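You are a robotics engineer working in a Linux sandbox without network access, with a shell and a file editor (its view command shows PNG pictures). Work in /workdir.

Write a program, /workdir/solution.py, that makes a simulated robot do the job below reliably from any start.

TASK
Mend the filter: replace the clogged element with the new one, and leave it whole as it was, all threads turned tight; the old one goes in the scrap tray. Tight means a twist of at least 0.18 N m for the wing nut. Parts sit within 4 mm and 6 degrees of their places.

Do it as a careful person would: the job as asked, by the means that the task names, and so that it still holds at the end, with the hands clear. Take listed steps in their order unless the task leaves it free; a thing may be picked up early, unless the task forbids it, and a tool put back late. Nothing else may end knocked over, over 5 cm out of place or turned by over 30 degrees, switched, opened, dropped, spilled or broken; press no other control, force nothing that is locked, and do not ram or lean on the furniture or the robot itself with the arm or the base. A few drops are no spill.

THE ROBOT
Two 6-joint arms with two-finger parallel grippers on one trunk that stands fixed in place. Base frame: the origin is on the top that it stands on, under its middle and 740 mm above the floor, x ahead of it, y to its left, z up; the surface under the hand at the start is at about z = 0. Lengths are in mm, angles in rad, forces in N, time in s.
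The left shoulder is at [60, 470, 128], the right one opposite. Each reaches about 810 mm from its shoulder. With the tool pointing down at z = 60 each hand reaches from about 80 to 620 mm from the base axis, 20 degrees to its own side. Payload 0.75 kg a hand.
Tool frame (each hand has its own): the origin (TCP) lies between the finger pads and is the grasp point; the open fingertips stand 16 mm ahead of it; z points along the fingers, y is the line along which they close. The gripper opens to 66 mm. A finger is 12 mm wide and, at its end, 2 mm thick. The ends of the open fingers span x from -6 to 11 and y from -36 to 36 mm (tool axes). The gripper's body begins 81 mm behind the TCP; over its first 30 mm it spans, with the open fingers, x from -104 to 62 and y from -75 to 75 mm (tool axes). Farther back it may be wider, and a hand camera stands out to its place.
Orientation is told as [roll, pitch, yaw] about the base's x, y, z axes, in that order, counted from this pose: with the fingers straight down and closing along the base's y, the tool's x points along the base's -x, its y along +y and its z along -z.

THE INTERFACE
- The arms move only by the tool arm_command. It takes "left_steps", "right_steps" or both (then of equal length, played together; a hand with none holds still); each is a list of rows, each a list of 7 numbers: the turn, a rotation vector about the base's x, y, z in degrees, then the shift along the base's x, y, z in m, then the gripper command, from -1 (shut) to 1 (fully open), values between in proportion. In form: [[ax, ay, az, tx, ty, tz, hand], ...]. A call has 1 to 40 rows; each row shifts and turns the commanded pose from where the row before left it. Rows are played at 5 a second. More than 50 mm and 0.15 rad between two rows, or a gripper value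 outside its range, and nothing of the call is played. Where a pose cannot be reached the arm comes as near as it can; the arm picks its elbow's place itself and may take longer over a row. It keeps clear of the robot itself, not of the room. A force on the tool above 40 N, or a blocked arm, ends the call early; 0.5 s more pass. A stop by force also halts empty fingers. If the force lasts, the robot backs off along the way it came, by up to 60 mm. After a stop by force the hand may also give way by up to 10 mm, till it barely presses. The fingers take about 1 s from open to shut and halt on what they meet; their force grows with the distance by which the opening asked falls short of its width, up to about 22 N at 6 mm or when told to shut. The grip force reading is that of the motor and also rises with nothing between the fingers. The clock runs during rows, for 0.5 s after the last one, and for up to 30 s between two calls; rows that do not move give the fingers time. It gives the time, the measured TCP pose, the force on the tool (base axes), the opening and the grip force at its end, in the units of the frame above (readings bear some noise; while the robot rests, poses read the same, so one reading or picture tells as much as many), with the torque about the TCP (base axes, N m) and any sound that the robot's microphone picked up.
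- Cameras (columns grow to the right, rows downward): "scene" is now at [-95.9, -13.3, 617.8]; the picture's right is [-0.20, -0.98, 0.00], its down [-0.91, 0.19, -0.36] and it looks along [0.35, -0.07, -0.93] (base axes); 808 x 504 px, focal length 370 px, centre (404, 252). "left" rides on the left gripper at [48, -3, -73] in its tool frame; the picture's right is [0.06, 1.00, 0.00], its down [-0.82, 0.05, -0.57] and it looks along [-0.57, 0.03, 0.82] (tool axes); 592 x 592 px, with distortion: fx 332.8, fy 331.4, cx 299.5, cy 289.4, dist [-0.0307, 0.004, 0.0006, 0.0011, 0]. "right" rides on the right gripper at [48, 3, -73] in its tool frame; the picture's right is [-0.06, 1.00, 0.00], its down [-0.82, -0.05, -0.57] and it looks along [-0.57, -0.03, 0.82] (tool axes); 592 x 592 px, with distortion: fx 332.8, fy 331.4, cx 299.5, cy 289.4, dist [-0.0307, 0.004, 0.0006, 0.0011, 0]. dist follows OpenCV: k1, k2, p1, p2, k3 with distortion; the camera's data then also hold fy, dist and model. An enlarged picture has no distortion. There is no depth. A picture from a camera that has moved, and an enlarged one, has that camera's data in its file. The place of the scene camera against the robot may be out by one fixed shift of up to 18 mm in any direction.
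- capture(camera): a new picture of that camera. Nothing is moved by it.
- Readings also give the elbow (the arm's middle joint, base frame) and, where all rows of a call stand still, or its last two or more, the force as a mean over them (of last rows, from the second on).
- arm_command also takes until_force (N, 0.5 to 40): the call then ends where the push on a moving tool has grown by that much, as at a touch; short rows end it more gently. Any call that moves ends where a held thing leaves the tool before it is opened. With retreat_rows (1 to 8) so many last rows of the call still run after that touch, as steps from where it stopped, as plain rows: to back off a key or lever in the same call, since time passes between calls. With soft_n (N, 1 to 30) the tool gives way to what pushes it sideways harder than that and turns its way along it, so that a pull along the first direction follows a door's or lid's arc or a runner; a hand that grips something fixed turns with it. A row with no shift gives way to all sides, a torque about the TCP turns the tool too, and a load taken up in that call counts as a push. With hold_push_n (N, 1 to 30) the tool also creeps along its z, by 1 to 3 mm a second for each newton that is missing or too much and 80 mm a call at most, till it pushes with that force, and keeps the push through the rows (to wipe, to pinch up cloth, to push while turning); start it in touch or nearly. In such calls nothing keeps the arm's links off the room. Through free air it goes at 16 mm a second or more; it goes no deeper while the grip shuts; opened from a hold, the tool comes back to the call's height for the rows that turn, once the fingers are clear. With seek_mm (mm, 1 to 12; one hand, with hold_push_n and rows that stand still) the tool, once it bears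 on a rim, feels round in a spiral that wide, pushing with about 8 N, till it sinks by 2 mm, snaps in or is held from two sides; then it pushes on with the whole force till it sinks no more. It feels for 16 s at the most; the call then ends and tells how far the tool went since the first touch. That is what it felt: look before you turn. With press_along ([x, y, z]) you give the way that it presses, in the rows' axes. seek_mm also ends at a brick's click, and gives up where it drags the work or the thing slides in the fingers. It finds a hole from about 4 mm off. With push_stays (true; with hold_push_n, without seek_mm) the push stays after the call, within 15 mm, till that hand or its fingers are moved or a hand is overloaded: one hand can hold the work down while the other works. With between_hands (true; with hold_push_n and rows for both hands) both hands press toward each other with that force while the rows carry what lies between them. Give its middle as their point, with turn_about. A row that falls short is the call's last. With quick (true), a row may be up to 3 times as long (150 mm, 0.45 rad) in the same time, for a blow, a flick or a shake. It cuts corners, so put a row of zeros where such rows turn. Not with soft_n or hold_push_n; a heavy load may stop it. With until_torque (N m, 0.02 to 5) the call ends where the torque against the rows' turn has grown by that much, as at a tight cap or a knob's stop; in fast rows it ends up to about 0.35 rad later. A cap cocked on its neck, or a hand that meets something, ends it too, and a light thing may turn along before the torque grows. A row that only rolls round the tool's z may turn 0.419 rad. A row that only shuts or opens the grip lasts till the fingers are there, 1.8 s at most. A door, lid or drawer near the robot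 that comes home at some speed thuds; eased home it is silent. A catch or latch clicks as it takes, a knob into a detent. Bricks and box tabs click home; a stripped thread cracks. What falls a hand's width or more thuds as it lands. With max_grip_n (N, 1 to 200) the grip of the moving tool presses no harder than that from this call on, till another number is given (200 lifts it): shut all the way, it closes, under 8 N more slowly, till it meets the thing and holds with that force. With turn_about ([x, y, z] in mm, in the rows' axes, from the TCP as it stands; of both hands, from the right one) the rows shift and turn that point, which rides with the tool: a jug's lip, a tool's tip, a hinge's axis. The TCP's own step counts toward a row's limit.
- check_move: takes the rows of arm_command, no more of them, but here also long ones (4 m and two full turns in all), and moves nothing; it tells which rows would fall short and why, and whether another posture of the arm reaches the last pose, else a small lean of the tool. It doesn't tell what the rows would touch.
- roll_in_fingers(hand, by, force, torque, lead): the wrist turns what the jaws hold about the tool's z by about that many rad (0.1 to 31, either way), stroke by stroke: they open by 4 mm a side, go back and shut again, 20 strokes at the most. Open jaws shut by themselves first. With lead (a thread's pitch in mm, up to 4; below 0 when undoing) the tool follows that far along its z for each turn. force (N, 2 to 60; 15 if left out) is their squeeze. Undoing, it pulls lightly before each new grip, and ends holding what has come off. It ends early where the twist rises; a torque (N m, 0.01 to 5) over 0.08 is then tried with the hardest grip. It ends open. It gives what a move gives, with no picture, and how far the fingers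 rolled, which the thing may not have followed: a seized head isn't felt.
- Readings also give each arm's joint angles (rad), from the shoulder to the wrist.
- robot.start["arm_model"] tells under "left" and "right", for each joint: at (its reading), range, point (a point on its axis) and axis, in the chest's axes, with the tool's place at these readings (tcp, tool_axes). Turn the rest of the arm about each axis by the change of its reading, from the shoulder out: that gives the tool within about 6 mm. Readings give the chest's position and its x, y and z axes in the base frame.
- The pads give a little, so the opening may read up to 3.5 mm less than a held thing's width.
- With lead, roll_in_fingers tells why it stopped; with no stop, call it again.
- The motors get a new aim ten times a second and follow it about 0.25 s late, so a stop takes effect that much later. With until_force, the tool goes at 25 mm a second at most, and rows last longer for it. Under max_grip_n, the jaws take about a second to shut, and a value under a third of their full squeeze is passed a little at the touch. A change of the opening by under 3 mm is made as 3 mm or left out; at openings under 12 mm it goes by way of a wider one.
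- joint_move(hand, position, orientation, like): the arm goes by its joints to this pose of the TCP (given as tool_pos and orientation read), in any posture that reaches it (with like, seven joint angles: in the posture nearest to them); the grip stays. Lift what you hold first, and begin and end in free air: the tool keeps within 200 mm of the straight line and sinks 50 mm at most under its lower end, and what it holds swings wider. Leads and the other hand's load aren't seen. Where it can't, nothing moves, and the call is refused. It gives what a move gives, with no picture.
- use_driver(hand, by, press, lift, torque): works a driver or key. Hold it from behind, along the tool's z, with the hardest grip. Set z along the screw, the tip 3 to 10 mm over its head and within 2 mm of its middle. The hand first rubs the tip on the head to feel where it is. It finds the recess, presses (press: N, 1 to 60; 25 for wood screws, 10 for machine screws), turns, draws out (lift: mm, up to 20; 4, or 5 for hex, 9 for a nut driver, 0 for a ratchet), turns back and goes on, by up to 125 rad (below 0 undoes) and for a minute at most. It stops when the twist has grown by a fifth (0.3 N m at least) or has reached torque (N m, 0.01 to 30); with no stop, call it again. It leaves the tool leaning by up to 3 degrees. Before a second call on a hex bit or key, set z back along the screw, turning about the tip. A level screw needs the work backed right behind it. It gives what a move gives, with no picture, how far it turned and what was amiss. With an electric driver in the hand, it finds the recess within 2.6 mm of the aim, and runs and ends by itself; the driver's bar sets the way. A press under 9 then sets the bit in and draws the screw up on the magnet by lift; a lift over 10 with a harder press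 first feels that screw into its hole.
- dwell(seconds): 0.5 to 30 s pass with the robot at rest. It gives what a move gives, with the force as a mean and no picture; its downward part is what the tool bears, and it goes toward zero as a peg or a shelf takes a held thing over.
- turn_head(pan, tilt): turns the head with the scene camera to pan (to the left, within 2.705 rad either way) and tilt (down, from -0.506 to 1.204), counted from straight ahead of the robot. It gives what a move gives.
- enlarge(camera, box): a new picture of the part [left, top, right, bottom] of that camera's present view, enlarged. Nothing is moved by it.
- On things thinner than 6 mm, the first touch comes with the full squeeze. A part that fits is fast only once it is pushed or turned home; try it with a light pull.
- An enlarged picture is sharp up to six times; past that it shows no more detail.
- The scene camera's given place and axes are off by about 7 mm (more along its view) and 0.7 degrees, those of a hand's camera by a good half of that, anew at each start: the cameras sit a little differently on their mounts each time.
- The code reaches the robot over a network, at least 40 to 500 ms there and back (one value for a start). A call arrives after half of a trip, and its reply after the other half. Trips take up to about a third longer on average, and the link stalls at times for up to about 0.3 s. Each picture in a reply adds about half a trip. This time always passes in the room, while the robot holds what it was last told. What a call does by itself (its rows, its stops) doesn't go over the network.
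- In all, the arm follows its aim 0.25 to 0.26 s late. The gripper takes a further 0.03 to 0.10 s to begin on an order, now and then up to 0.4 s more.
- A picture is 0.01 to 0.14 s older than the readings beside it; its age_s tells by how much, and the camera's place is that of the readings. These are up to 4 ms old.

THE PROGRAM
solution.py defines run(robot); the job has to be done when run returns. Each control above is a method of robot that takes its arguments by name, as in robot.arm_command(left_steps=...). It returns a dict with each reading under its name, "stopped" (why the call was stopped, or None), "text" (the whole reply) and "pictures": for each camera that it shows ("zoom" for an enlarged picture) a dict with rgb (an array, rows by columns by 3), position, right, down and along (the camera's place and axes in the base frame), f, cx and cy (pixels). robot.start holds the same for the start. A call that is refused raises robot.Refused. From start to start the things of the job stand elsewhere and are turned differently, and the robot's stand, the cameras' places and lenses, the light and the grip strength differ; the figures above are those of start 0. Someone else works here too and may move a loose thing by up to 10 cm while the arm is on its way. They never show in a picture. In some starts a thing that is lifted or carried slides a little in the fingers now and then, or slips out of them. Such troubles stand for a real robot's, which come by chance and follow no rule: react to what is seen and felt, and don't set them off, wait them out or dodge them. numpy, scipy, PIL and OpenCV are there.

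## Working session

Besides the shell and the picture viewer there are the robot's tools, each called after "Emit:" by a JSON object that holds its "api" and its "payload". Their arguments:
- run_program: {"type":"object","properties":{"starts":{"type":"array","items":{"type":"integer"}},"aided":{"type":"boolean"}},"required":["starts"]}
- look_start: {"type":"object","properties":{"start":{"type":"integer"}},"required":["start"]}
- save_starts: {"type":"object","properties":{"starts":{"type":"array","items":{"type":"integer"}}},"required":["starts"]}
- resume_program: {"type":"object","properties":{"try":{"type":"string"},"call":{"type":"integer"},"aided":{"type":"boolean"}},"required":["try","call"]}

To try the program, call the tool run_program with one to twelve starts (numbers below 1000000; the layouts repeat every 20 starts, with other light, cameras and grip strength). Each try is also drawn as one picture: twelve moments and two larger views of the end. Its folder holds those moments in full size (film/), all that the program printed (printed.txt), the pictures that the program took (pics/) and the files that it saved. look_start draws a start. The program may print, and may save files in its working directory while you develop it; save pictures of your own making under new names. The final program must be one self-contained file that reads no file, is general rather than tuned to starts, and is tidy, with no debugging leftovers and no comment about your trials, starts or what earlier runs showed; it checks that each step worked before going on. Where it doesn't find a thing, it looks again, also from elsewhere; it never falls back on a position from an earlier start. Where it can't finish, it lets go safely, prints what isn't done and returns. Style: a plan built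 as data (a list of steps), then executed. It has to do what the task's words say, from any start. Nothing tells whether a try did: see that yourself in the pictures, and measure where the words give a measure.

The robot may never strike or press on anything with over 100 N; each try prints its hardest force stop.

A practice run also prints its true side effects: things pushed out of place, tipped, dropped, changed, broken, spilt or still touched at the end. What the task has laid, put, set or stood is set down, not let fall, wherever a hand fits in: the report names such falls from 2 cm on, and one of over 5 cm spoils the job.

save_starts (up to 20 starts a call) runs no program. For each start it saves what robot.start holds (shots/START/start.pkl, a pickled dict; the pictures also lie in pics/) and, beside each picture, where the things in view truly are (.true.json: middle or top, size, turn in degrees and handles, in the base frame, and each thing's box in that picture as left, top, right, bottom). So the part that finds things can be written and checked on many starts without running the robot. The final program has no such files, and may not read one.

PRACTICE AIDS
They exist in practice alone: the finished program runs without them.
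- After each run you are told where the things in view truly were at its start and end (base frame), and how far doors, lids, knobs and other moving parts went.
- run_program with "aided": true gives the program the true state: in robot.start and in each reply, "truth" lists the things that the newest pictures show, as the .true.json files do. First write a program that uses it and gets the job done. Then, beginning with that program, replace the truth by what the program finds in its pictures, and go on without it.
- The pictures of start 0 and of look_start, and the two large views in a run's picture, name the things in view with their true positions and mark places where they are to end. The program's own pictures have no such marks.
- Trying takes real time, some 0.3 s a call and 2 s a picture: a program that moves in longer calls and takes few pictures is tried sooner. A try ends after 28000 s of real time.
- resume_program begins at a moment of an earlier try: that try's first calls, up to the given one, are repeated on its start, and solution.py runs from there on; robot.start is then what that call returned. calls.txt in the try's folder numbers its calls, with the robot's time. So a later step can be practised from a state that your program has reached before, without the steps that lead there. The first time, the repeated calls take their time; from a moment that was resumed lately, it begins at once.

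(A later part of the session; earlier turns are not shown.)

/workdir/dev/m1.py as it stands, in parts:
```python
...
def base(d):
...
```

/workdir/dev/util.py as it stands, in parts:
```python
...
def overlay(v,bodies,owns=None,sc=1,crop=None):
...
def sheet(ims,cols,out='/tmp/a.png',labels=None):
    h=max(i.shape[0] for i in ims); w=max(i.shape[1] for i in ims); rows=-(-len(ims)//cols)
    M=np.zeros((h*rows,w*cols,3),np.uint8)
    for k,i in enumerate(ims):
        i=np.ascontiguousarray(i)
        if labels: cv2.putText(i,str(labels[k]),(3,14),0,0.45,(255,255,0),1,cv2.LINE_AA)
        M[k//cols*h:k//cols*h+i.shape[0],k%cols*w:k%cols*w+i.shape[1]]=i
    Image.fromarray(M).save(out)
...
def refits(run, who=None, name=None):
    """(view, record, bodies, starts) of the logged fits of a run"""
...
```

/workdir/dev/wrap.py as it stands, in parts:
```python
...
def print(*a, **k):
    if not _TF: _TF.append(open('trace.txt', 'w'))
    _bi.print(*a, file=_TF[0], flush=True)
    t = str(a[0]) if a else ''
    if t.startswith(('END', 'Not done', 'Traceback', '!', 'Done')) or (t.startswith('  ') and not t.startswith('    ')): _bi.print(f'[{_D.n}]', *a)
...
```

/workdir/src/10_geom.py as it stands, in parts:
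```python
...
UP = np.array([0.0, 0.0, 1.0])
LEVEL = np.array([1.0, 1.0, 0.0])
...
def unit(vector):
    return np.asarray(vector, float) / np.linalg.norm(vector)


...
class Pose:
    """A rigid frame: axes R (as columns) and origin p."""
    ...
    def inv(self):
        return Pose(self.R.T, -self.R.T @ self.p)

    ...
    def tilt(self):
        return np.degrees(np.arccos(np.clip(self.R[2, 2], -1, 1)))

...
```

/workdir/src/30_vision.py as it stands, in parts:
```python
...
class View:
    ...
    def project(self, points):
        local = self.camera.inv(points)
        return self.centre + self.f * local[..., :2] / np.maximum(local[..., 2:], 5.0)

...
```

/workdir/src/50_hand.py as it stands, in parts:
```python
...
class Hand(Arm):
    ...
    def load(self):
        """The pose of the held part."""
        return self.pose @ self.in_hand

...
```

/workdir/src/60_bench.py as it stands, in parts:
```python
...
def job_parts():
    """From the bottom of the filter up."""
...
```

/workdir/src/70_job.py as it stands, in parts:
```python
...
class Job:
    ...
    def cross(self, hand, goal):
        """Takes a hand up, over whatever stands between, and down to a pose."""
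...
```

View /tmp/m.png

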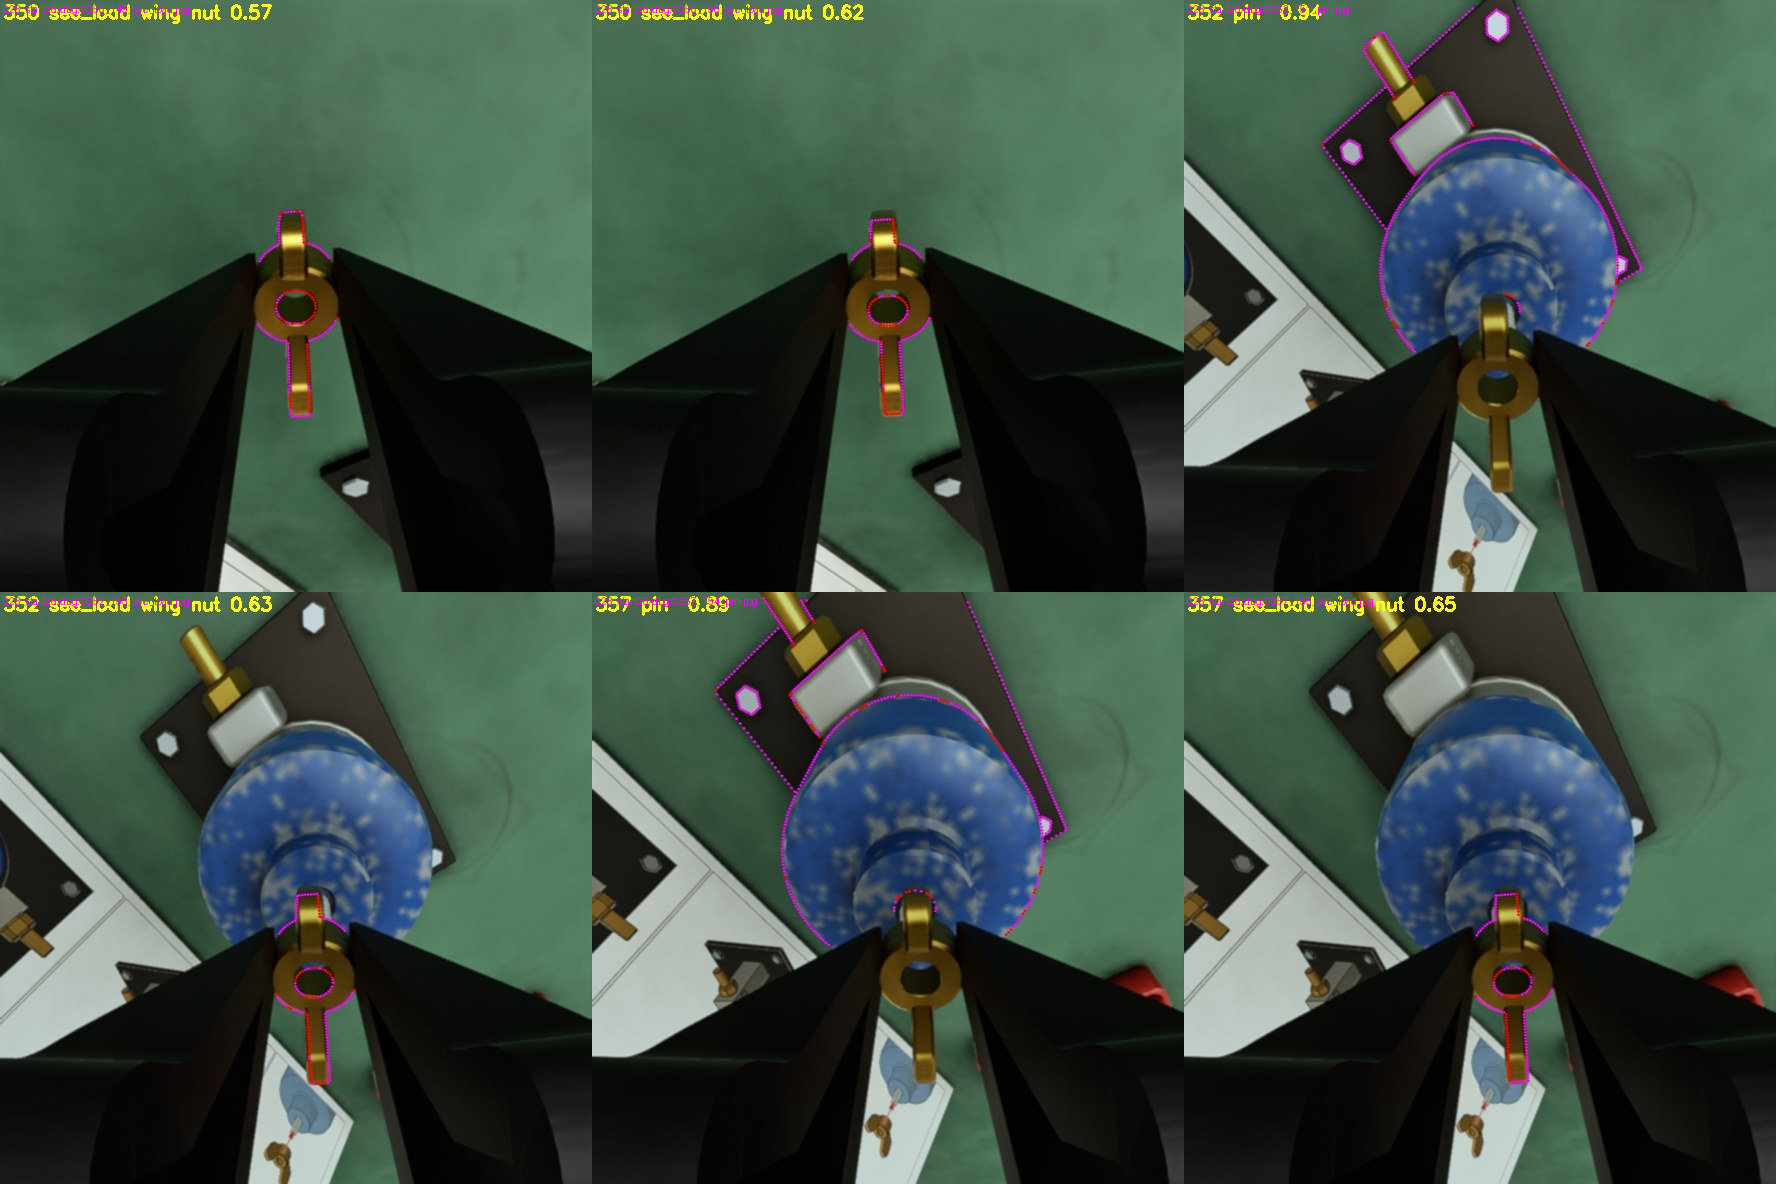

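```bash
cd /workdir && cat dev/env.py | head -60; cat dev/util.py | head -60; cat > /tmp/tip.py <<'E'
import re, glob, numpy as np
from collections import defaultdict
rows=[]
for f in sorted(glob.glob('runs/0[12][0-9]_start*/trace.txt')):
    run=f.split('/')[1]
    if int(run[:3])<17: continue
    by=defaultdict(list)
    for l in open(f):
        m=re.match(r'\s+\[(\d+)\] \S+ see_load (.+?) share ([\d.]+) moved \[(.*?)\] at \[(.*?)\] tilt (\[.*?\]|\d+) yaw \S+ TRUE\[(\d+)\].* tilt(\d+)', l)
        if m: by[int(m[1])].append(m)
    for n,ms in by.items():
        s=[float(m[3]) for m in ms]
        if len(ms)==2 and s[1]>s[0]+0.12 and s[1]>0.55:
            print(run,n,ms[0][2],s,'tilts',ms[0][6],ms[1][6],'at',ms[0][5],'|',ms[1][5],'true',ms[0][7],ms[0][8])
        rows.append((ms[0][2],max(s)))
for name in set(r[0] for r in rows):
    v=np.array([r[1] for r in rows if r[0]==name]); print(name,len(v),np.percentile(v,[2,10,50,90]))
E
python3 /tmp/tip.py
```

```text
import glob
for _f in sorted(glob.glob('/workdir/src/*.py')): exec(open(_f).read())
exec(open('/workdir/dev/util.py').read())
import json,pickle,glob,os,sys
from PIL import Image
np.set_printoptions(precision=2,suppress=True,linewidth=200)
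def load(f,gains=(1.,1.,1.)):
    p=json.load(open(f[:-4]+'.json')); p['rgb']=np.array(Image.open(f).convert('RGB')); return View(p,gains)
def overlay(v,bodies,owns=None,sc=1,crop=None):
    im=np.clip(v.rgb,0,255).astype(np.uint8); im=cv2.resize(im,None,fx=sc,fy=sc,interpolation=cv2.INTER_CUBIC)
    for o in (owns if owns is not None else range(len(bodies))):
        for s,pl,n in outline_points(v,bodies,o):
            px=v.project(bodies[o][1](pl)); off,cl=find_borders(v,px,n,s.colour,3)
            for u,ok in zip((px+0.5)*sc-0.5,(cl>0.3)&(abs(off)<1.5)):
                cv2.circle(im,tuple(np.round(u*8).astype(int)),6,(255,0,255) if ok else (255,0,0),-1,cv2.LINE_AA,3)
    if crop is not None:
        c=np.array(crop)*sc; im=im[int(max(c[1],0)):int(c[3]),int(max(c[0],0)):int(c[2])]
    return im
def sheet(ims,cols,out='/tmp/a.png',labels=None):
    h=max(i.shape[0] for i in ims); w=max(i.shape[1] for i in ims); rows=-(-len(ims)//cols)
    M=np.zeros((h*rows,w*cols,3),np.uint8)
    for k,i in enumerate(ims):
        i=np.ascontiguousarray(i)
        if labels: cv2.putText(i,str(labels[k]),(3,14),0,0.45,(255,255,0),1,cv2.LINE_AA)
        M[k//cols*h:k//cols*h+i.shape[0],k%cols*w:k%cols*w+i.shape[1]]=i
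    Image.fromarray(M).save(out)
def calibrate(views,poses,build,d,free,rounds=4,reach=4,prior=3.0,posefree=True):
    """views[i] sees build(d,i) (list of solids) at poses[i]; fits dims and poses together"""
    from scipy.optimize import least_squares
    from scipy.sparse import lil_matrix
    d=dict(d); d0=dict(d)
    for it in range(rounds):
        rows=[];rhs=[];W=[];n=len(free)+6*len(views)
        for i,v in enumerate(views):
            S=build(d,i); Sd=[build({**d,k:d[k]+0.05},i) for k in free]
            for s,pl,nm in outline_points(v,[(S,poses[i])],0):
                si=[j for j,x in enumerate(S) if x is s][0]
                # locate each sample between two vertices
                hull=cv2.convexHull(v.project(poses[i](s.points)).astype(np.float32),returnPoints=False)[:,0]
                A=s.points[hull];Bv=s.points[np.roll(hull,-1)];e=Bv-A
                lam=np.clip(np.einsum('nkc,kc->nk',pl[:,None]-A,e)/(np.sum(e*e,1)+1e-9),0,1)
                k=np.argmin(np.linalg.norm(A+lam[...,None]*e-pl[:,None],axis=2),1); l=lam[np.arange(len(pl)),k][:,None]
                px=v.project(poses[i](pl)); off,cl=find_borders(v,px,nm,s.colour,reach)
                Jm=np.zeros((len(pl),n))
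                for j in range(len(free)):
                    P=Sd[j][si].points; q=P[hull[k]]*(1-l)+P[np.roll(hull,-1)[k]]*l
                    Jm[:,j]=np.sum((v.project(poses[i](q))-px)*nm,1)/0.05
                for j in range(6):
                    x=np.zeros(6);x[j]=0.01
                    Jm[:,len(free)+6*i+j]=np.sum((v.project(poses[i].turned(rot(np.radians(x[3:])),poses[i].p).shifted(x[:3])(pl))-px)*nm,1)/0.01
                rows.append(Jm);rhs.append(off);W.append(ramp(cl,0.2,0.5)*s.weight/(1+(off/(reach/4))**2))
        Jm=np.vstack(rows);r=np.concatenate(rhs);W=np.concatenate(W)
        reg=np.r_[np.full(len(free),1/prior**2),np.tile(1/np.array(posefree if not isinstance(posefree,bool) else [30,30,30,10,10,10],float)**2,len(views))]
        x=np.linalg.solve((Jm.T*W)@Jm+np.diag(reg),(Jm.T*W)@r-np.r_[[(d[k]-d0[k])/prior**2 for k in free],np.zeros(6*len(views))])
        for j,k in enumerate(free): d[k]+=x[j]
        for i in range(len(views)):
            y=x[len(free)+6*i:][:6]; poses[i]=poses[i].turned(rot(np.radians(y[3:])),poses[i].p).shifted(y[:3])
    print('rms',np.sqrt(np.sum(W*r*r)/W.sum()).round(2),{k:round(float(d[k]),2) for k in free})
    return d
def looks(run):
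    """(view, record, number) of every logged picture of a run"""
    files={}
    for f in sorted(glob.glob(f'runs/{run}/pics/*.json')):
021_start8 202 wing nut [0.45, 0.59] tilts [-0.4  0.6] [-2.6  1.8] at -0.4  0.1 24.8 |  0.5 -0.3 24.1 true 202 3
021_start8 506 cover [0.58, 0.72] tilts 91 91 at 61.2 -0.9  0.9 | 69.6 -0.9  1.4 true 506 88
021_start8 529 cover [0.63, 0.78] tilts 90 90 at 60.5 -1.  -1.4 | 69.9 -1.1 -1.4 true 529 90
022_start13 501 spring [0.41, 0.68] tilts 136 129 at -15.9   0.5  24.9 | -13.2   2.1  23.1 true 501 93
022_start13 532 spring [0.32, 0.59] tilts 129 125 at -12.7   3.8  31.7 | -11.8  -0.3  31.  true 532 178
022_start13 550 spring [0.44, 0.69] tilts 125 129 at -10.9  -0.8  28.7 | -14.9   2.9  20.7 true 550 176
022_start13 558 spring [0.35, 0.58] tilts 129 123 at -13.1  -0.9  30.4 | -11.4   0.   30.3 true 558 176
022_start2 663 spring [0.17, 0.65] tilts 107 116 at -6.2 -6.2 16.2 | -8.6 -2.8 34.8 true 663 88
022_start24 523 wing nut [0.5, 0.63] tilts 105 117 at 18.1  0.2 19.6 | 16.9  0.1 22.8 true 523 90
022_start7 474 wing nut [0.43, 0.69] tilts 47 39 at 5.9 0.2 6.3 |  7.3 -0.2  2.  true 474 101
022_start7 498 wing nut [0.47, 0.64] tilts 134 112 at 12.4 -0.3 21.5 | 15.5 -0.4 16.3 true 498 118
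022_start7 908 wing nut [0.56, 0.71] tilts 61 54 at -15.   -1.8   0.2 | -14.5  -1.8  -1.  true 908 118
023_start35 361 wing nut [0.45, 0.66] tilts [0.3 0.4] [-6.   1.6] at -2.2 -0.3 17.6 | -1.  -0.6 16.6 true 361 1
023_start36 352 wing nut [0.5, 0.63] tilts [-0.5 -0.2] [-6.2  0.5] at -1.2 -0.1 19.8 | -0.8 -0.  20.  true 352 1
023_start36 427 wing nut [0.57, 0.76] tilts 61 51 at -14.2  -0.3   0.6 | -12.9  -0.4  -1.7 true 427 119
023_start38 359 wing nut [0.58, 0.71] tilts [ 0.2 -0.2] [-3.9 -0.8] at -1.3  0.3 17.6 | -1.2  0.4 17.8 true 359 1
023_start39 126 wing nut [0.4, 0.57] tilts [-0.1 -0. ] [-10.    0.3] at  0.2  0.1 20.9 |  0.7 -0.  21.6 true 126 2
spring 261 [0.512 0.68  0.77  0.83 ]
wing nut 282 [0.2696 0.5    0.64   0.76  ]
cover 375 [0.6296 0.67   0.72   0.76  ]
clogged element 122 [0.3082 0.511  0.65   0.73  ]
new element 195 [0.6788 0.72   0.77   0.82  ]
```

```bash
cd /workdir && cat > /tmp/sk.py <<'E'
import re, glob, pickle
for f in sorted(glob.glob('runs/0[12][0-9]_start*/trace.txt')):
    run=f.split('/')[1]
    if int(run[:3])<17: continue
    L=open(f).read().split('\n'); step=None
    for i,l in enumerate(L):
        if l.startswith('=== STEP'): step=int(l.split()[2])
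        if 'went since' in l or ('STOP' in l and ('sank' in l or 'feel' in l or 'drag' in l)):
            print(run, 'step',step, re.sub(r'\s+',' ',L[i-1])[:70], '|', re.sub(r'; the commanded.*?\|','',re.sub(r'\s+',' ',l))[:150])
            for m in L[i+1:i+8]:
                if 'sight' in m: print('      ->', re.sub(r'\s+',' ',m)[:200]); break
E
python3 /tmp/sk.py; echo; cat > /tmp/nut9.py <<'E'
import re, glob
for f in sorted(glob.glob('runs/0[12][0-9]_start*/trace.txt')):
    run=f.split('/')[1]
    if int(run[:3]) not in (17,18,19,23): continue
    L=open(f).read().split('\n'); step=None; last=None
    for i,l in enumerate(L):
        if l.startswith('=== STEP'): step=int(l.split()[2])
        if step==9 and 'ease_to' in l and 'load' in l:
            m=re.search(r'ease_to (\w+) miss (\[.*?\]).* F (\[.*?\]).*load (\[.*?\])',l); last=m.groups()
        if step==9 and last and 'sight wing' in l:
            m=re.search(r'share (\S+) .* at (\[.*?\]) tilt.*TRUE\S+ (.*?) \(',l)
            print(run,last,m.groups()); last=None
E
python3 /tmp/nut9.py
```

```text
017_start12 step 6  [251] 369s lower True r at [195.5 -20.5 150.5] yaw 75 J6 -0.05 o 26.9 |  [252] STOP None | ['the right tool went since the first touch: [0.2, 0.0, -2.9]'] [201.0, 7.8, 130.0] [-3.0, -8.3, 5.7] [0.02, -0.08, -0.14]
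      ->  [257] 392s sight spring share 0.86 moved [-0.2 -1.1 1.6] at [194. -24.1 107.6] tilt [-0. -1.] yaw -1 TRUE[257] [200.0, -1.0] z[106.0, 122.0] yaw-76.0 tilt0 (0.0s)
017_start12 step 7  [316] 452s lower True l at [192.9 -19.9 178.8] yaw -75 J6 0.06 o 33.5 |  [317] STOP stopped in row 3 (left hand): it sank and bears again, or is held from two sides ['the left tool went since the first touch: [-0.3, -7.3, 
      ->  [322] 471s sight cover share 0.59 moved [-0. 0.4 0.4] at [194.1 -22.6 76.4] tilt [ 0.1 -0.3] yaw -3 TRUE[322] [199.0, 1.0] z[76.0, 144.0] yaw-90.0 tilt0 (0.0s)
017_start14 step 7  [271] 380s lower True r at [352.1 -64.2 180.3] yaw 60 J6 -0.02 o 32.3 |  [272] STOP None | ['the right tool went since the first touch: [0.5, 1.7, -1.8]'] [343.7, -39.8, 147.6] [-3.5, -5.5, 3.9] [0.06, -0.17, -0.17]
      ->  [277] 404s sight cover share 0.59 moved [-0.6 -0.1 0.3] at [351.2 -63.2 76.3] tilt [0.1 0.2] yaw 0 TRUE[277] [349.0, -50.0] z[76.0, 144.0] yaw-90.0 tilt0 (0.0s)
017_start5 step 6  [272] 517s lower True l at [233.5 -0.1 182.6] yaw -73 J6 -0.08 o 27.8 |  [273] STOP stopped in row 3 (left hand): it sank and bears again, or is held from two sides ['the left tool went since the first touch: [0.3, 0.3, -2
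      ->  [278] 531s sight spring share 0.83 moved [ 0.2 1.2 -0.1] at [233.5 1.6 105.9] tilt [0.1 1. ] yaw 1 TRUE[278] [250.0, 1.0] z[106.0, 122.0] yaw120.0 tilt0 (0.0s)
017_start6 step 8  [307] 408s lower True l at [244.9 42.2 176.4] yaw -75 J6 -0.10 o 16.7 |  [308] STOP stopped in row 3 (left hand): it sank and bears again, or is held from two sides ['the left tool went since the first touch: [0.0, -0.3, -
      ->  [313] 426s sight wing nut share 0.63 moved [-1.3 0.4 0.1] at [243.6 42.3 152.1] tilt [-0.4 -1. ] yaw 15 TRUE[313] [250.0, 50.0] z[152.0, 175.0] yaw105.0 tilt0 (0.1s)
017_start8 step 8  [293] 393s lower True l at [302.3 107.1 176.5] yaw -60 J6 -0.04 o 16. |  [294] STOP stopped in row 3 (left hand): it sank and bears again, or is held from two sides ['the left tool went since the first touch: [2.8, -2.5, -
      ->  [299] 405s sight wing nut share 0.68 moved [ 0.2 -0.8 0.6] at [303.7 105.5 152.6] tilt [0.8 0.2] yaw 30 TRUE[299] [300.0, 100.0] z[152.0, 175.0] yaw120.0 tilt0 (0.1s)
019_start19 step 9  [348] 475s ease_to False miss [-0.1 -0. 8.7] l at [215.9 -5.9 174.1]  |  [349] STOP stopped in row 3 (left hand): it sank and bears again, or is held from two sides ['the left tool went since the first touch: [0.5, -1.9, -
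      ->  [354] 484s sight wing nut share 0.69 moved [ 0.2 -0.8 -0.3] at [216.5 -8.6 151.7] tilt [ 0.7 -0.2] yaw 16 TRUE[354] [200.0, 0.0] z[152.0, 175.0] yaw107.0 tilt0 (0.2s)
019_start7 step 9  [348] 480s ease_to False miss [0.3 1.4 8.4] l at [210.2 5.6 177. ] ya |  [349] STOP stopped in row 3 (left hand): it sank and bears again, or is held from two sides ['the left tool went since the first touch: [-0.4, -2.2, 
      ->  [354] 490s sight wing nut share 0.76 moved [ 0.1 -0.1 -1.2] at [210. 3. 150.8] tilt [ 1.1 -0.1] yaw 15 TRUE[354] [200.0, 0.0] z[152.0, 175.0] yaw-75.0 tilt0 (0.2s)
019_start9 step 6  [243] 349s ease_to False miss [ 1.2 0.9 17.8] r at [245.6 -14.5 116.6 |  [244] STOP None | ['the right tool went since the first touch: [-2.1, 0.1, -1.7]'] [248.4, -1.5, 100.3] [1.4, -7.4, 9.7] [0.1, 0.12, -0.14]
      ->  [249] 372s sight new element share 0.63 moved [-2.1 -0.3 0.7] at [242. -16.1 40.7] tilt [0.8 0.6] yaw -0 TRUE[249] [248.0, 0.0] z[40.0, 106.0] yaw118.0 tilt0 (0.0s)
022_start7 step 7  [399] 573s ease_to False miss [ 0.7 1.2 17.6] r at [211.6 5. 138.9] y |  [400] STOP None | ['the right tool went since the first touch: [-2.0, -0.7, -0.5]'] [194.4, 7.3, 126.2] [12.4, 1.4, 11.0] [0.11, 0.14, -0.13]
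      ->  [405] 597s sight spring share 0.32 moved [2.2 1.7 1. ] at [212.5 4.8 107. ] tilt [-0.2 0.5] yaw -0 TRUE[405] [200.0, -1.0] z[106.0, 122.0] yaw-137.0 tilt0 (0.0s)
022_start7 step 9  [542] 796s ease_to False miss [-0.2 -0.1 17.2] r at [209.7 1.1 181.2] |  [543] STOP None | ['the right tool went since the first touch: [-0.4, -1.3, -1.1]'] [195.9, 1.0, 182.8] [1.0, 8.0, 10.1] [0.22, -0.02, -0.05]
022_start7 step 9  [544] 814s ease_to False miss [-0.6 -1.9 15.8] r at [209.3 -0.7 179.8 |  [545] STOP None | ['the right tool went since the first touch: [2.0, 2.1, -0.1]'] [198.0, 2.8, 182.3] [-4.1, -9.2, 11.6] [-0.11, 0.22, 0.11]
022_start7 step 9  [546] 832s ease_to False miss [ 1.8 0.3 16. ] r at [211.7 1.5 180. ]  |  [547] STOP None | ['the right tool went since the first touch: [-1.7, -2.2, -0.4]'] [196.6, 0.5, 182.3] [-2.9, -7.4, 5.4] [0.01, 0.11, 0.12]
022_start7 step 9  [587] 900s ease_to False miss [ 0.3 0.6 17.8] r at [210.6 3.1 183.4]  |  [588] STOP None | ['the right tool went since the first touch: [-0.3, -1.0, -1.1]'] [198.2, 3.0, 184.7] [1.6, 9.9, 11.0] [0.1, 0.04, -0.05]
022_start7 step 9  [589] 918s ease_to False miss [ 0. -0.8 17.2] r at [210.3 1.7 182.8]  |  [590] STOP None | ['the right tool went since the first touch: [-0.4, 0.1, -0.9]'] [197.6, 2.8, 183.3] [0.4, 8.8, 11.2] [0.0, 0.01, -0.09]
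022_start7 step 9  [591] 936s ease_to False miss [-1. -1.9 16.2] r at [209.3 0.6 181.8]  |  [592] STOP None | ['the right tool went since the first touch: [0.5, 0.1, -0.4]'] [197.6, 1.7, 183.2] [-1.9, 8.0, 13.8] [-0.09, 0.13, -0.1]
022_start7 step 9  [638] 1009s ease_to False miss [-7.1 3.5 17.3] r at [203.2 5.9 185.2] |  [639] STOP None | ['the right tool went since the first touch: [0.2, 2.2, -1.6]'] [190.9, 5.5, 186.6] [2.7, 1.0, 14.6] [-0.33, -0.02, 0.06]
022_start7 step 9  [640] 1028s ease_to False miss [-7.4 4. 15.6] r at [202.9 6.4 183.5]  |  [641] STOP None | ['the right tool went since the first touch: [-0.1, 1.7, -0.1]'] [190.3, 5.5, 186.5] [-1.8, 5.9, 9.6] [-0.01, 0.04, -0.12]
022_start7 step 9  [643] 1048s ease_to False miss [-4. 1.9 14.6] r at [206.3 4.3 182.5]  |  [644] STOP None | ['the right tool went since the first touch: [1.0, 0.9, -0.3]'] [194.6, 2.6, 185.0] [-3.3, -3.7, 13.6] [-0.23, 0.16, 0.1]
022_start7 step 9  [981] 1486s ease_to False miss [ 0.9 0.3 18.2] r at [211.5 4.4 184.8] |  [982] STOP None | ['the right tool went since the first touch: [5.2, -6.6, -3.4]'] [205.1, -2.5, 182.2] [-2.7, -6.0, 12.2] [0.02, 0.0, 0.05]
022_start7 step 9  [983] 1504s ease_to False miss [ 6.5 -5.8 14.9] r at [217.1 -1.7 181. |  [984] STOP None | ['the right tool went since the first touch: [0.0, -1.7, 0.4]'] [205.5, -4.0, 182.8] [2.8, 11.9, 12.9] [-0.11, -0.05, 0.02]
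022_start7 step 9  [986] 1524s ease_to False miss [ 6.4 -5.6 14.9] r at [217. -1.5 181.5 |  [987] STOP None | ['the right tool went since the first touch: [-0.2, -1.8, 0.5]'] [205.0, -4.0, 182.6] [2.8, 12.0, 11.7] [-0.08, -0.04, 0.13]
023_start36 step 9  [360] 498s ease_to False miss [-0. -0.7 8.1] r at [334. -50.1 176.2]  |  [361] STOP stopped in row 3 (right hand): it sank and bears again, or is held from two sides ['the right tool went since the first touch: [0.9, 1.8, 
      ->  [366] 506s sight wing nut share 0.05 moved [0. 2.3 0.5] at [335.6 -44.2 152.5] tilt [-0. -0.] yaw 75 TRUE[366] [370.0, 115.0] z[-5.0, 21.0] yaw38.0 tilt119 (0.2s)
023_start43 step 9  [361] 563s ease_to False miss [-0.4 0.9 7.7] l at [129.7 -13.5 175.1] |  [362] STOP stopped in row 3 (left hand): it sank and bears again, or is held from two sides ['the left tool went since the first touch: [0.4, -2.5, -
      ->  [367] 575s sight wing nut share 0.74 moved [-0.1 -1.6 -0.7] at [130. -16.7 151.3] tilt [ 0.9 -0. ] yaw 15 TRUE[367] [150.0, 0.0] z[152.0, 175.0] yaw-75.0 tilt0 (0.2s)

019_start0 ('True', '[-0.3  0.5  2.6]', '[1.8 7.2 2. ]', '[ 130.1 -100.1  150.7]') ('0.74', '[ 129.8 -100.8  152.6]', '[150.0, -100.0] z[152.0, 175.0] yaw74.0 tilt0')
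019_start1 ('True', '[-1.3 -0.7  1.7]', '[-0.3 -3.9  5.1]', '[141.1 -10.7 149.8]') ('0.71', '[141.1 -10.  152.4]', '[150.0, 0.0] z[152.0, 175.0] yaw-75.0 tilt0')
019_start12 ('True', '[-0.6 -1.6  1.8]', '[ 0.6 -4.7 10.9]', '[193.5 -24.9 149.8]') ('0.72', '[193.2 -23.6 152.1]', '[200.0, 0.0] z[152.0, 175.0] yaw-75.0 tilt0')
019_start13 ('True', '[-0.2 -0.5  1.8]', '[1.9 2.6 8.2]', '[322.9 -94.4 149.8]') ('0.69', '[322.  -95.  153.1]', '[300.0, -100.0] z[152.0, 175.0] yaw-135.0 tilt0')
019_start15 ('True', '[0.2 1.4 1.9]', '[4.2 7.9 1.6]', '[312.1 -55.6 149.9]') ('0.72', '[311.8 -56.7 152.5]', '[300.0, -50.0] z[152.0, 175.0] yaw60.0 tilt0')
019_start19 ('True', '[ 0.3 -1.4  1.5]', '[-1.5  5.5 -3. ]', '[216.9  -9.5 149.5]') ('0.69', '[216.5  -8.6 151.7]', '[200.0, 0.0] z[152.0, 175.0] yaw107.0 tilt0')
019_start2 ('True', '[0.2 0.4 2.8]', '[ 1.4 -1.2 11.7]', '[245.   68.  150.8]') ('0.68', '[244.8  68.  152.1]', '[250.0, 100.0] z[152.0, 175.0] yaw-59.0 tilt0')
019_start7 ('True', '[-0.4 -0.5  1.6]', '[-2.6  6.1 -3.2]', '[209.7   2.5 149.7]') ('0.76', '[210.    3.  150.8]', '[200.0, 0.0] z[152.0, 175.0] yaw-75.0 tilt0')
019_start9 ('True', '[0.3 0.7 1.8]', '[ 3.4 11.3  2.5]', '[244.9 -14.7 149.8]') ('0.74', '[244.6 -17.2 152.9]', '[250.0, 0.0] z[152.0, 175.0] yaw74.0 tilt0')
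023_start33 ('True', '[ 0.8 -0.3  2. ]', '[ 0.3 -0.2  9.2]', '[293.5 -80.3 150. ]') ('0.69', '[292.6 -80.9 152.6]', '[300.0, -100.0] z[152.0, 175.0] yaw-136.0 tilt0')
023_start34 ('True', '[-0.5  0.9  2.6]', '[6.  8.2 4.7]', '[334.8 -56.4 150.6]') ('0.66', '[334.1 -57.  153. ]', '[350.0, -50.0] z[152.0, 175.0] yaw62.0 tilt0')
023_start35 ('True', '[0.6 0.2 3.2]', '[1.7 2.1 9.5]', '[288.  -37.2 151.2]') ('0.67', '[288.1 -36.6 150.9]', '[300.0, -50.0] z[152.0, 175.0] yaw61.0 tilt0')
023_start36 ('True', '[1. 1. 3.]', '[-2.2 -4.9 -3.2]', '[336.8 -45.4 151.1]') ('0.05', '[335.6 -44.2 152.5]', '[370.0, 115.0] z[-5.0, 21.0] yaw38.0 tilt119')
023_start36 ('True', '[0.6 1.1 2.1]', '[6.4 9.5 4. ]', '[336.4 -45.3 150.2]') ('0.74', '[335.9 -45.5 151.5]', '[350.0, -50.0] z[152.0, 175.0] yaw60.0 tilt0')
023_start37 ('True', '[-0.2  1.1  1.8]', '[ 3.3 11.5  2. ]', '[200.9  11.3 149.8]') ('0.71', '[200.8  10.7 151.3]', '[200.0, 0.0] z[152.0, 175.0] yaw-105.0 tilt0')
023_start38 ('True', '[-0.2  0.6  1.1]', '[-0.2  2.1  8.6]', '[260.  -54.7 149.1]') ('0.72', '[259.4 -55.8 151.2]', '[250.0, -50.0] z[152.0, 175.0] yaw-107.0 tilt0')
023_start39 ('True', '[-0.8 -1.3  2.1]', '[ 1.4 -4.4  8.4]', '[199.7   3.5 150.1]') ('0.66', '[199.8   3.8 151.1]', '[200.0, 0.0] z[152.0, 175.0] yaw-76.0 tilt0')
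023_start40 ('True', '[-0.2  0.7  1.9]', '[ 0.2  1.3 11.6]', '[ 156.5 -114.4  149.9]') ('0.74', '[ 156.5 -114.8  151.4]', '[150.0, -100.0] z[152.0, 175.0] yaw-106.0 tilt0')
023_start41 ('True', '[ 0.6 -0.2  2.5]', '[ 2.2 -4.2  9.7]', '[150.3 -18.2 150.5]') ('0.70', '[150.  -17.6 152.1]', '[150.0, 0.0] z[152.0, 175.0] yaw-75.0 tilt0')
023_start42 ('True', '[ 0.1 -0.1  1.4]', '[0.9 0.5 9.6]', '[262.4 110.  149.4]') ('0.67', '[261.8 111.3 152. ]', '[250.0, 100.0] z[152.0, 175.0] yaw120.0 tilt0')
023_start43 ('True', '[-0.3 -1.3  1.5]', '[ 1.4 -6.3 -0.6]', '[130.  -16.5 149.6]') ('0.74', '[130.  -16.7 151.3]', '[150.0, 0.0] z[152.0, 175.0] yaw-75.0 tilt0')
```

```bash
cd /workdir && cat > /tmp/bias.py <<'E'
import re, glob, pickle, sys
exec(open('/workdir/dev/env.py').read())
TN = {'wing nut': 'wing nut', 'cover': 'filter cover', 'spring': 'hold-down spring', 'new element': 'new element'}
parts=job_parts()
res={k:[] for k in TN}
for f in sorted(glob.glob('runs/0[12][0-9]_start*/fits.pkl')):
    run=f.split('/')[1]
    if int(run[:3]) not in eval(sys.argv[1]): continue
    F=pickle.load(open(f,'rb')); L={r['n']:r for r in pickle.load(open(f'runs/{run}/log.pkl','rb'))}
    fil=None
    for r in L.values():
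        for t in r.get('truth') or []:
            if t['name']=='filter cover' and fil is None and 'centre' in t: fil=np.array(t['centre'],float)*LEVEL
        if fil is not None: break
    by={}
    for x in F: by.setdefault(x['n'],[]).append(x)
    for n,xs in by.items():
        if xs[0]['who']!='pin' or len(xs)<2 or xs[1]['who']!='see_load': continue
        name=xs[1]['name']; 
        if name not in TN: continue
        t=[t for t in L[n].get('truth') or [] if t['name']==TN[name]]
        if not t or t[0]['tilt']>3 or t[0]['foot_top_z'][0]>172: continue
        cam=Pose(*xs[0]['cam']); base=Pose(*xs[0]['pose']); lens=Pose(*xs[1]['cam']); inh=Pose(*xs[1]['pose'])
        st=Pose(*xs[0]['starts'][0])
        tool=st@base.inv@cam@lens.inv
        est=(tool@inh)(parts[name].middle)-st.p
        true=np.array(t[0]['centre'],float)-fil
        fw=unit(-tool.R[:,0]*LEVEL); e=est-true
        res[name].append((run,n,e@fw,e@np.cross(UP,fw),e[2],inh.p[0],inh.p[2],xs[1]['share']))
for k,v in res.items():
    a=np.array([x[2:] for x in v]); print(k,len(v),'mean',a.mean(0),'sd',a.std(0))
    print('   corr fw~inhand z',np.polyfit(a[:,4],a[:,0],1),'fw~ez',np.polyfit(a[:,2],a[:,0],1))
for x in res['wing nut']: print(x[0],x[1],np.array(x[2:]))
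E
python3 /tmp/bias.py '(19,21,22,23)'
```

```text
wing nut 61 mean [ 1.66  0.54 -1.36 -0.69 18.28  0.67] sd [1.47 1.36 0.66 1.23 1.18 0.07]
   corr fw~inhand z [ 0.42 -5.99] fw~ez [-1.28 -0.07]
cover 157 mean [-0.12  0.22 -1.85 -0.47 70.11  0.71] sd [1.48 0.65 0.89 1.13 1.54 0.03]
   corr fw~inhand z [ 0.07 -4.85] fw~ez [-0.58 -1.2 ]
spring 47 mean [ 0.35  0.12 -1.47 -0.03 18.15  0.75] sd [0.4  0.3  0.42 0.73 1.13 0.04]
   corr fw~inhand z [ 0.04 -0.31] fw~ez [-0.31 -0.11]
new element 75 mean [-0.09  0.09 -2.74  0.57 62.06  0.76] sd [0.31 0.3  0.38 3.52 0.98 0.04]
   corr fw~inhand z [ 0.01 -0.94] fw~ez [0.16 0.33]
019_start0 350 [ 1.21  0.21 -1.19 -1.25 18.73  0.56]
019_start0 355 [ 1.44  0.62 -1.26 -1.2  18.61  0.59]
019_start0 357 [ 0.94  0.28 -0.86 -1.12 18.6   0.55]
019_start1 328 [ 0.22 -1.39 -0.9  -0.2  18.55  0.66]
019_start1 333 [ 2.07 -0.9  -2.21 -1.   19.41  0.63]
019_start1 335 [ 0.91 -1.19 -0.89 -0.33 18.67  0.62]
019_start1 337 [ 1.5  -1.3  -1.16 -0.54 18.95  0.66]
019_start12 344 [ 0.93 -0.84 -1.07 -3.4  16.21  0.72]
019_start12 346 [ 2.12 -0.83 -1.21 -3.67 16.54  0.67]
019_start12 348 [ 1.9  -0.84 -1.69 -3.45 16.31  0.67]
019_start13 347 [-0.2  -0.19 -1.37 -1.53 17.5   0.63]
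019_start15 330 [ 1.62 -0.08 -1.75  0.77 18.2   0.6 ]
019_start15 335 [ 2.25  0.09 -1.93  0.65 18.27  0.62]
019_start19 338 [ 1.97 -0.1  -1.84 -1.58 16.93  0.72]
019_start19 343 [ 2.33 -0.03 -1.86 -1.66 17.05  0.7 ]
019_start19 345 [ 3.23  0.45 -2.7  -1.94 17.36  0.72]
019_start2 390 [ 0.11  0.61  0.03 -0.04 19.12  0.64]
019_start7 345 [ 0.58 -0.04 -1.96 -0.9  20.52  0.76]
019_start9 348 [ 0.01 -0.14 -1.55 -1.1  18.71  0.65]
019_start9 350 [-0.14  0.35 -2.02 -1.32 19.33  0.64]
021_start0 359 [ 0.71 -0.32 -0.55 -0.3  18.7   0.5 ]
021_start8 620 [ 1.07 -0.36 -1.15 -2.5  17.81  0.67]
022_start10 905 [ 1.04  0.24 -1.37 -0.46 17.98  0.7 ]
022_start10 907 [ 1.27  0.14 -0.9  -0.5  18.07  0.69]
022_start3 645 [ 1.3  -0.25 -1.42 -0.32 18.17  0.72]
022_start31 1370 [ 0.31  0.61 -1.    1.86 16.91  0.51]
022_start31 1374 [-0.18  0.47 -0.43  1.96 16.8   0.45]
022_start7 531 [ 1.18  2.3  -0.98 -2.09 15.89  0.72]
022_start7 536 [ 0.71  1.8  -1.78 -2.27 16.1   0.71]
022_start7 541 [ 0.8   1.45 -1.73 -2.2  16.03  0.7 ]
022_start7 575 [ 1.06  0.96 -1.63 -0.61 17.61  0.73]
022_start7 580 [ 0.96  2.68 -0.61 -0.66 17.65  0.72]
022_start7 585 [ 0.66  2.01 -0.9  -0.68 17.63  0.73]
022_start7 613 [ 5.37  2.88 -2.58 -0.73 19.83  0.75]
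022_start7 618 [ 6.74  2.91 -2.43 -0.75 19.81  0.75]
022_start7 623 [ 7.38  3.77 -3.8  -0.72 19.76  0.77]
022_start7 628 [ 2.06  0.92 -1.56 -0.88 19.91  0.73]
022_start7 633 [ 4.75  3.13 -2.09 -0.84 19.86  0.71]
022_start7 955 [ 0.96  1.35 -0.73  1.17 18.23  0.7 ]
022_start7 960 [ 3.15  3.67 -0.97  1.08 18.36  0.7 ]
022_start7 965 [ 2.82  3.87 -0.35  0.87 18.66  0.7 ]
022_start7 970 [ 2.73  3.37 -0.83  0.64 19.03  0.68]
022_start7 975 [ 2.12  2.92 -0.01  0.99 18.56  0.67]
023_start33 401 [ 0.49 -0.37 -1.32 -1.18 19.    0.69]
023_start33 406 [ 0.38 -0.91 -1.18 -1.16 18.95  0.69]
023_start34 400 [ 0.38  1.03 -0.56  0.96 21.43  0.51]
023_start36 506 [ 1.86 -0.13 -0.69 -1.82 18.07  0.57]
023_start36 510 [ 1.55 -0.17 -1.32 -1.84 18.12  0.54]
023_start37 339 [ 1.44 -0.23 -1.6  -0.08 17.8   0.69]
023_start39 347 [ 2.06 -0.84 -1.12 -2.39 19.49  0.64]
023_start39 352 [ 1.88 -0.85 -1.02 -2.27 19.4   0.65]
023_start40 345 [ 1.22  0.25 -1.55  0.14 17.98  0.7 ]
023_start40 350 [ 1.82  0.   -1.55  0.17 17.93  0.66]
023_start40 355 [ 1.52 -0.07 -1.57  0.11 18.07  0.73]
023_start40 360 [ 1.71  0.62 -1.34  0.16 17.89  0.66]
023_start41 369 [ 0.66  0.6  -0.54  0.74 15.95  0.7 ]
023_start42 364 [ 0.01  0.36 -2.    1.25 17.08  0.66]
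023_start43 343 [ 2.54 -0.18 -1.25 -0.43 19.06  0.75]
023_start43 348 [ 2.13 -0.47 -1.27 -0.48 19.13  0.77]
023_start43 352 [ 2.55 -0.66 -2.14 -0.64 19.34  0.76]
023_start43 357 [ 3.12 -0.41 -1.75 -0.66 19.34  0.74]
```

```bash
cd /workdir && cat dev/snap.py | head -50; cat tools/pic.py; cat > /tmp/ov.py <<'E'
import sys
exec(open('/workdir/dev/env.py').read())
def pic_of(run,n):
    L=pickle.load(open(f'runs/{run}/log.pkl','rb'))
    ns=[r['n'] for r in L if r['name'] in('capture','enlarge')]
    return ns
E
ls runs/023_start43/pics | head -20; ls runs/023_start43/pics | wc -l; sed -n 60,100p dev/util.py
```

```text
exec(open('/workdir/dev/env.py').read())
class _R:
    Refused=Exception
    def __init__(s,st): s.start=st
def revive(run,step):
    S=pickle.load(open(f'/workdir/runs/{run}/snaps.pkl','rb')); n,s=S['snaps'][step]
    start=dict(s['state']); start['pictures']=S['pictures']
    job=Job(_R(start)); dec=lambda v: Pose(v[1],v[2]) if isinstance(v,tuple) and len(v)==3 and isinstance(v[0],str) else v
    for h,d,held in zip(job.hands,s['hands'],s['held']):
        h.__dict__.update({k:dec(v) for k,v in d.items()}); h.held=held and job.bench.parts[held]
    job.bench.__dict__.update({k:dec(v) for k,v in s['bench'].items()})
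    for n,d in s['parts'].items(): job.bench.parts[n].__dict__.update({k:dec(v) for k,v in d.items()})
    v=View.__new__(View); v.__dict__.update(S['overview']); v.rgb=v.rgb.astype(np.float32); v.camera=Pose(*v.camera); job.bench.overview=v
    return job
"""pic.py run n -> file of the first picture at or after call n (optionally of a kind)"""
import sys,pickle,glob,os
def pics(run):
    L=[r for r in pickle.load(open(f'/workdir/runs/{run}/log.pkl','rb')) if r['name'] in ('capture','enlarge')]
    F=sorted([f for f in glob.glob(f'/workdir/runs/{run}/pics/*.png') if not os.path.basename(f).startswith('000')], key=lambda f:int(os.path.basename(f).split('_')[0]))
    return {r['n']:f for r,f in zip(L,F)}
if __name__=='__main__':
    P=pics(sys.argv[1]); kind=sys.argv[3] if len(sys.argv)>3 else ''
    print(next(f for n,f in P.items() if n>=int(sys.argv[2]) and kind in f))
000_left.json
000_left.png
000_right.json
000_right.png
000_scene.json
000_scene.png
002_zoom.json
002_zoom.png
004_zoom.json
004_zoom.png
007_scene.json
007_scene.png
008_zoom.json
008_zoom.png
009_scene.json
009_scene.png
010_scene.json
010_scene.png
011_zoom.json
011_zoom.png
216
    for f in sorted(glob.glob(f'runs/{run}/pics/*.json')):
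        if 'true' in f: continue
        j=json.load(open(f)); files.setdefault((os.path.basename(f)[4:-5].split('_')[-1],tuple(np.round(j['position'],1)),round(j['f'],1),round(j.get('age_s',0),3)),[]).append(f[:-5]+'.png')
    out={}
    for rec in pickle.load(open(f'runs/{run}/log.pkl','rb')):
        for c,p in rec['pictures'].items():
            k=(c,tuple(np.round(p['position'],1)),round(p['f'],1),round(p.get('age_s',0),3))
            if files.get(k):
                f=files[k].pop(0); out[int(os.path.basename(f).split('_')[0])]=(f,rec)
    return out
def seen(f,rec,gains=(1.,1.,1.)):
    v=load(f,gains)
    if 'cam' in rec: v.camera=Pose(*rec['cam'])
    return v
def refits(run, who=None, name=None):
    """(view, record, bodies, starts) of the logged fits of a run"""
    L=[r['n'] for r in pickle.load(open(f'/workdir/runs/{run}/log.pkl','rb')) if r['name'] in ('capture','enlarge')]
    F=sorted([f for f in glob.glob(f'/workdir/runs/{run}/pics/*.png') if not os.path.basename(f).startswith('000')], key=lambda f:int(os.path.basename(f).split('_')[0]))
    pic=dict(zip(L,F))
    for r in pickle.load(open(f'/workdir/runs/{run}/fits.pkl','rb')):
        if (who and r['who'] not in who) or (name and r['name']!=name) or r['n'] not in pic: continue
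        v=load(pic[r['n']],r['gains']); v.camera=Pose(*r['cam'])
        B=[([Solid(p.astype(float),c,w,f) for p,c,w,f in S],Pose(*P)) for S,P in r['bodies']]
        yield v,r,B,[Pose(*s) for s in r['starts']]
```

```bash
cd /workdir && cat > /tmp/ov.py <<'E'
import sys
exec(open('/workdir/dev/env.py').read())
ims=[];labs=[]
for run,n in [('023_start43',348),('023_start39',352),('019_start19',343),('023_start33',406),('023_start42',364),('023_start35',361)]:
    for v,r,B,st in refits(run,['see_load'],'wing nut'):
        if r['n']==n:
            c=v.project(B[0][1](UP*12)); s=v.f/100
            im=overlay(v,B,[0],sc=3,crop=[c[0]-20*s,c[1]-30*s,c[0]+20*s,c[1]+28*s])
            im=cv2.resize(im,(600,870)); im=(255*(im/255.)**0.7).astype(np.uint8)
            ims.append(im);labs.append(f'{run} {n} {r["share"]:.2f} {s:.1f}'); break
sheet(ims,3,'/tmp/m.png',labs)
E
python3 /tmp/ov.py
```

```text
(no output)
```

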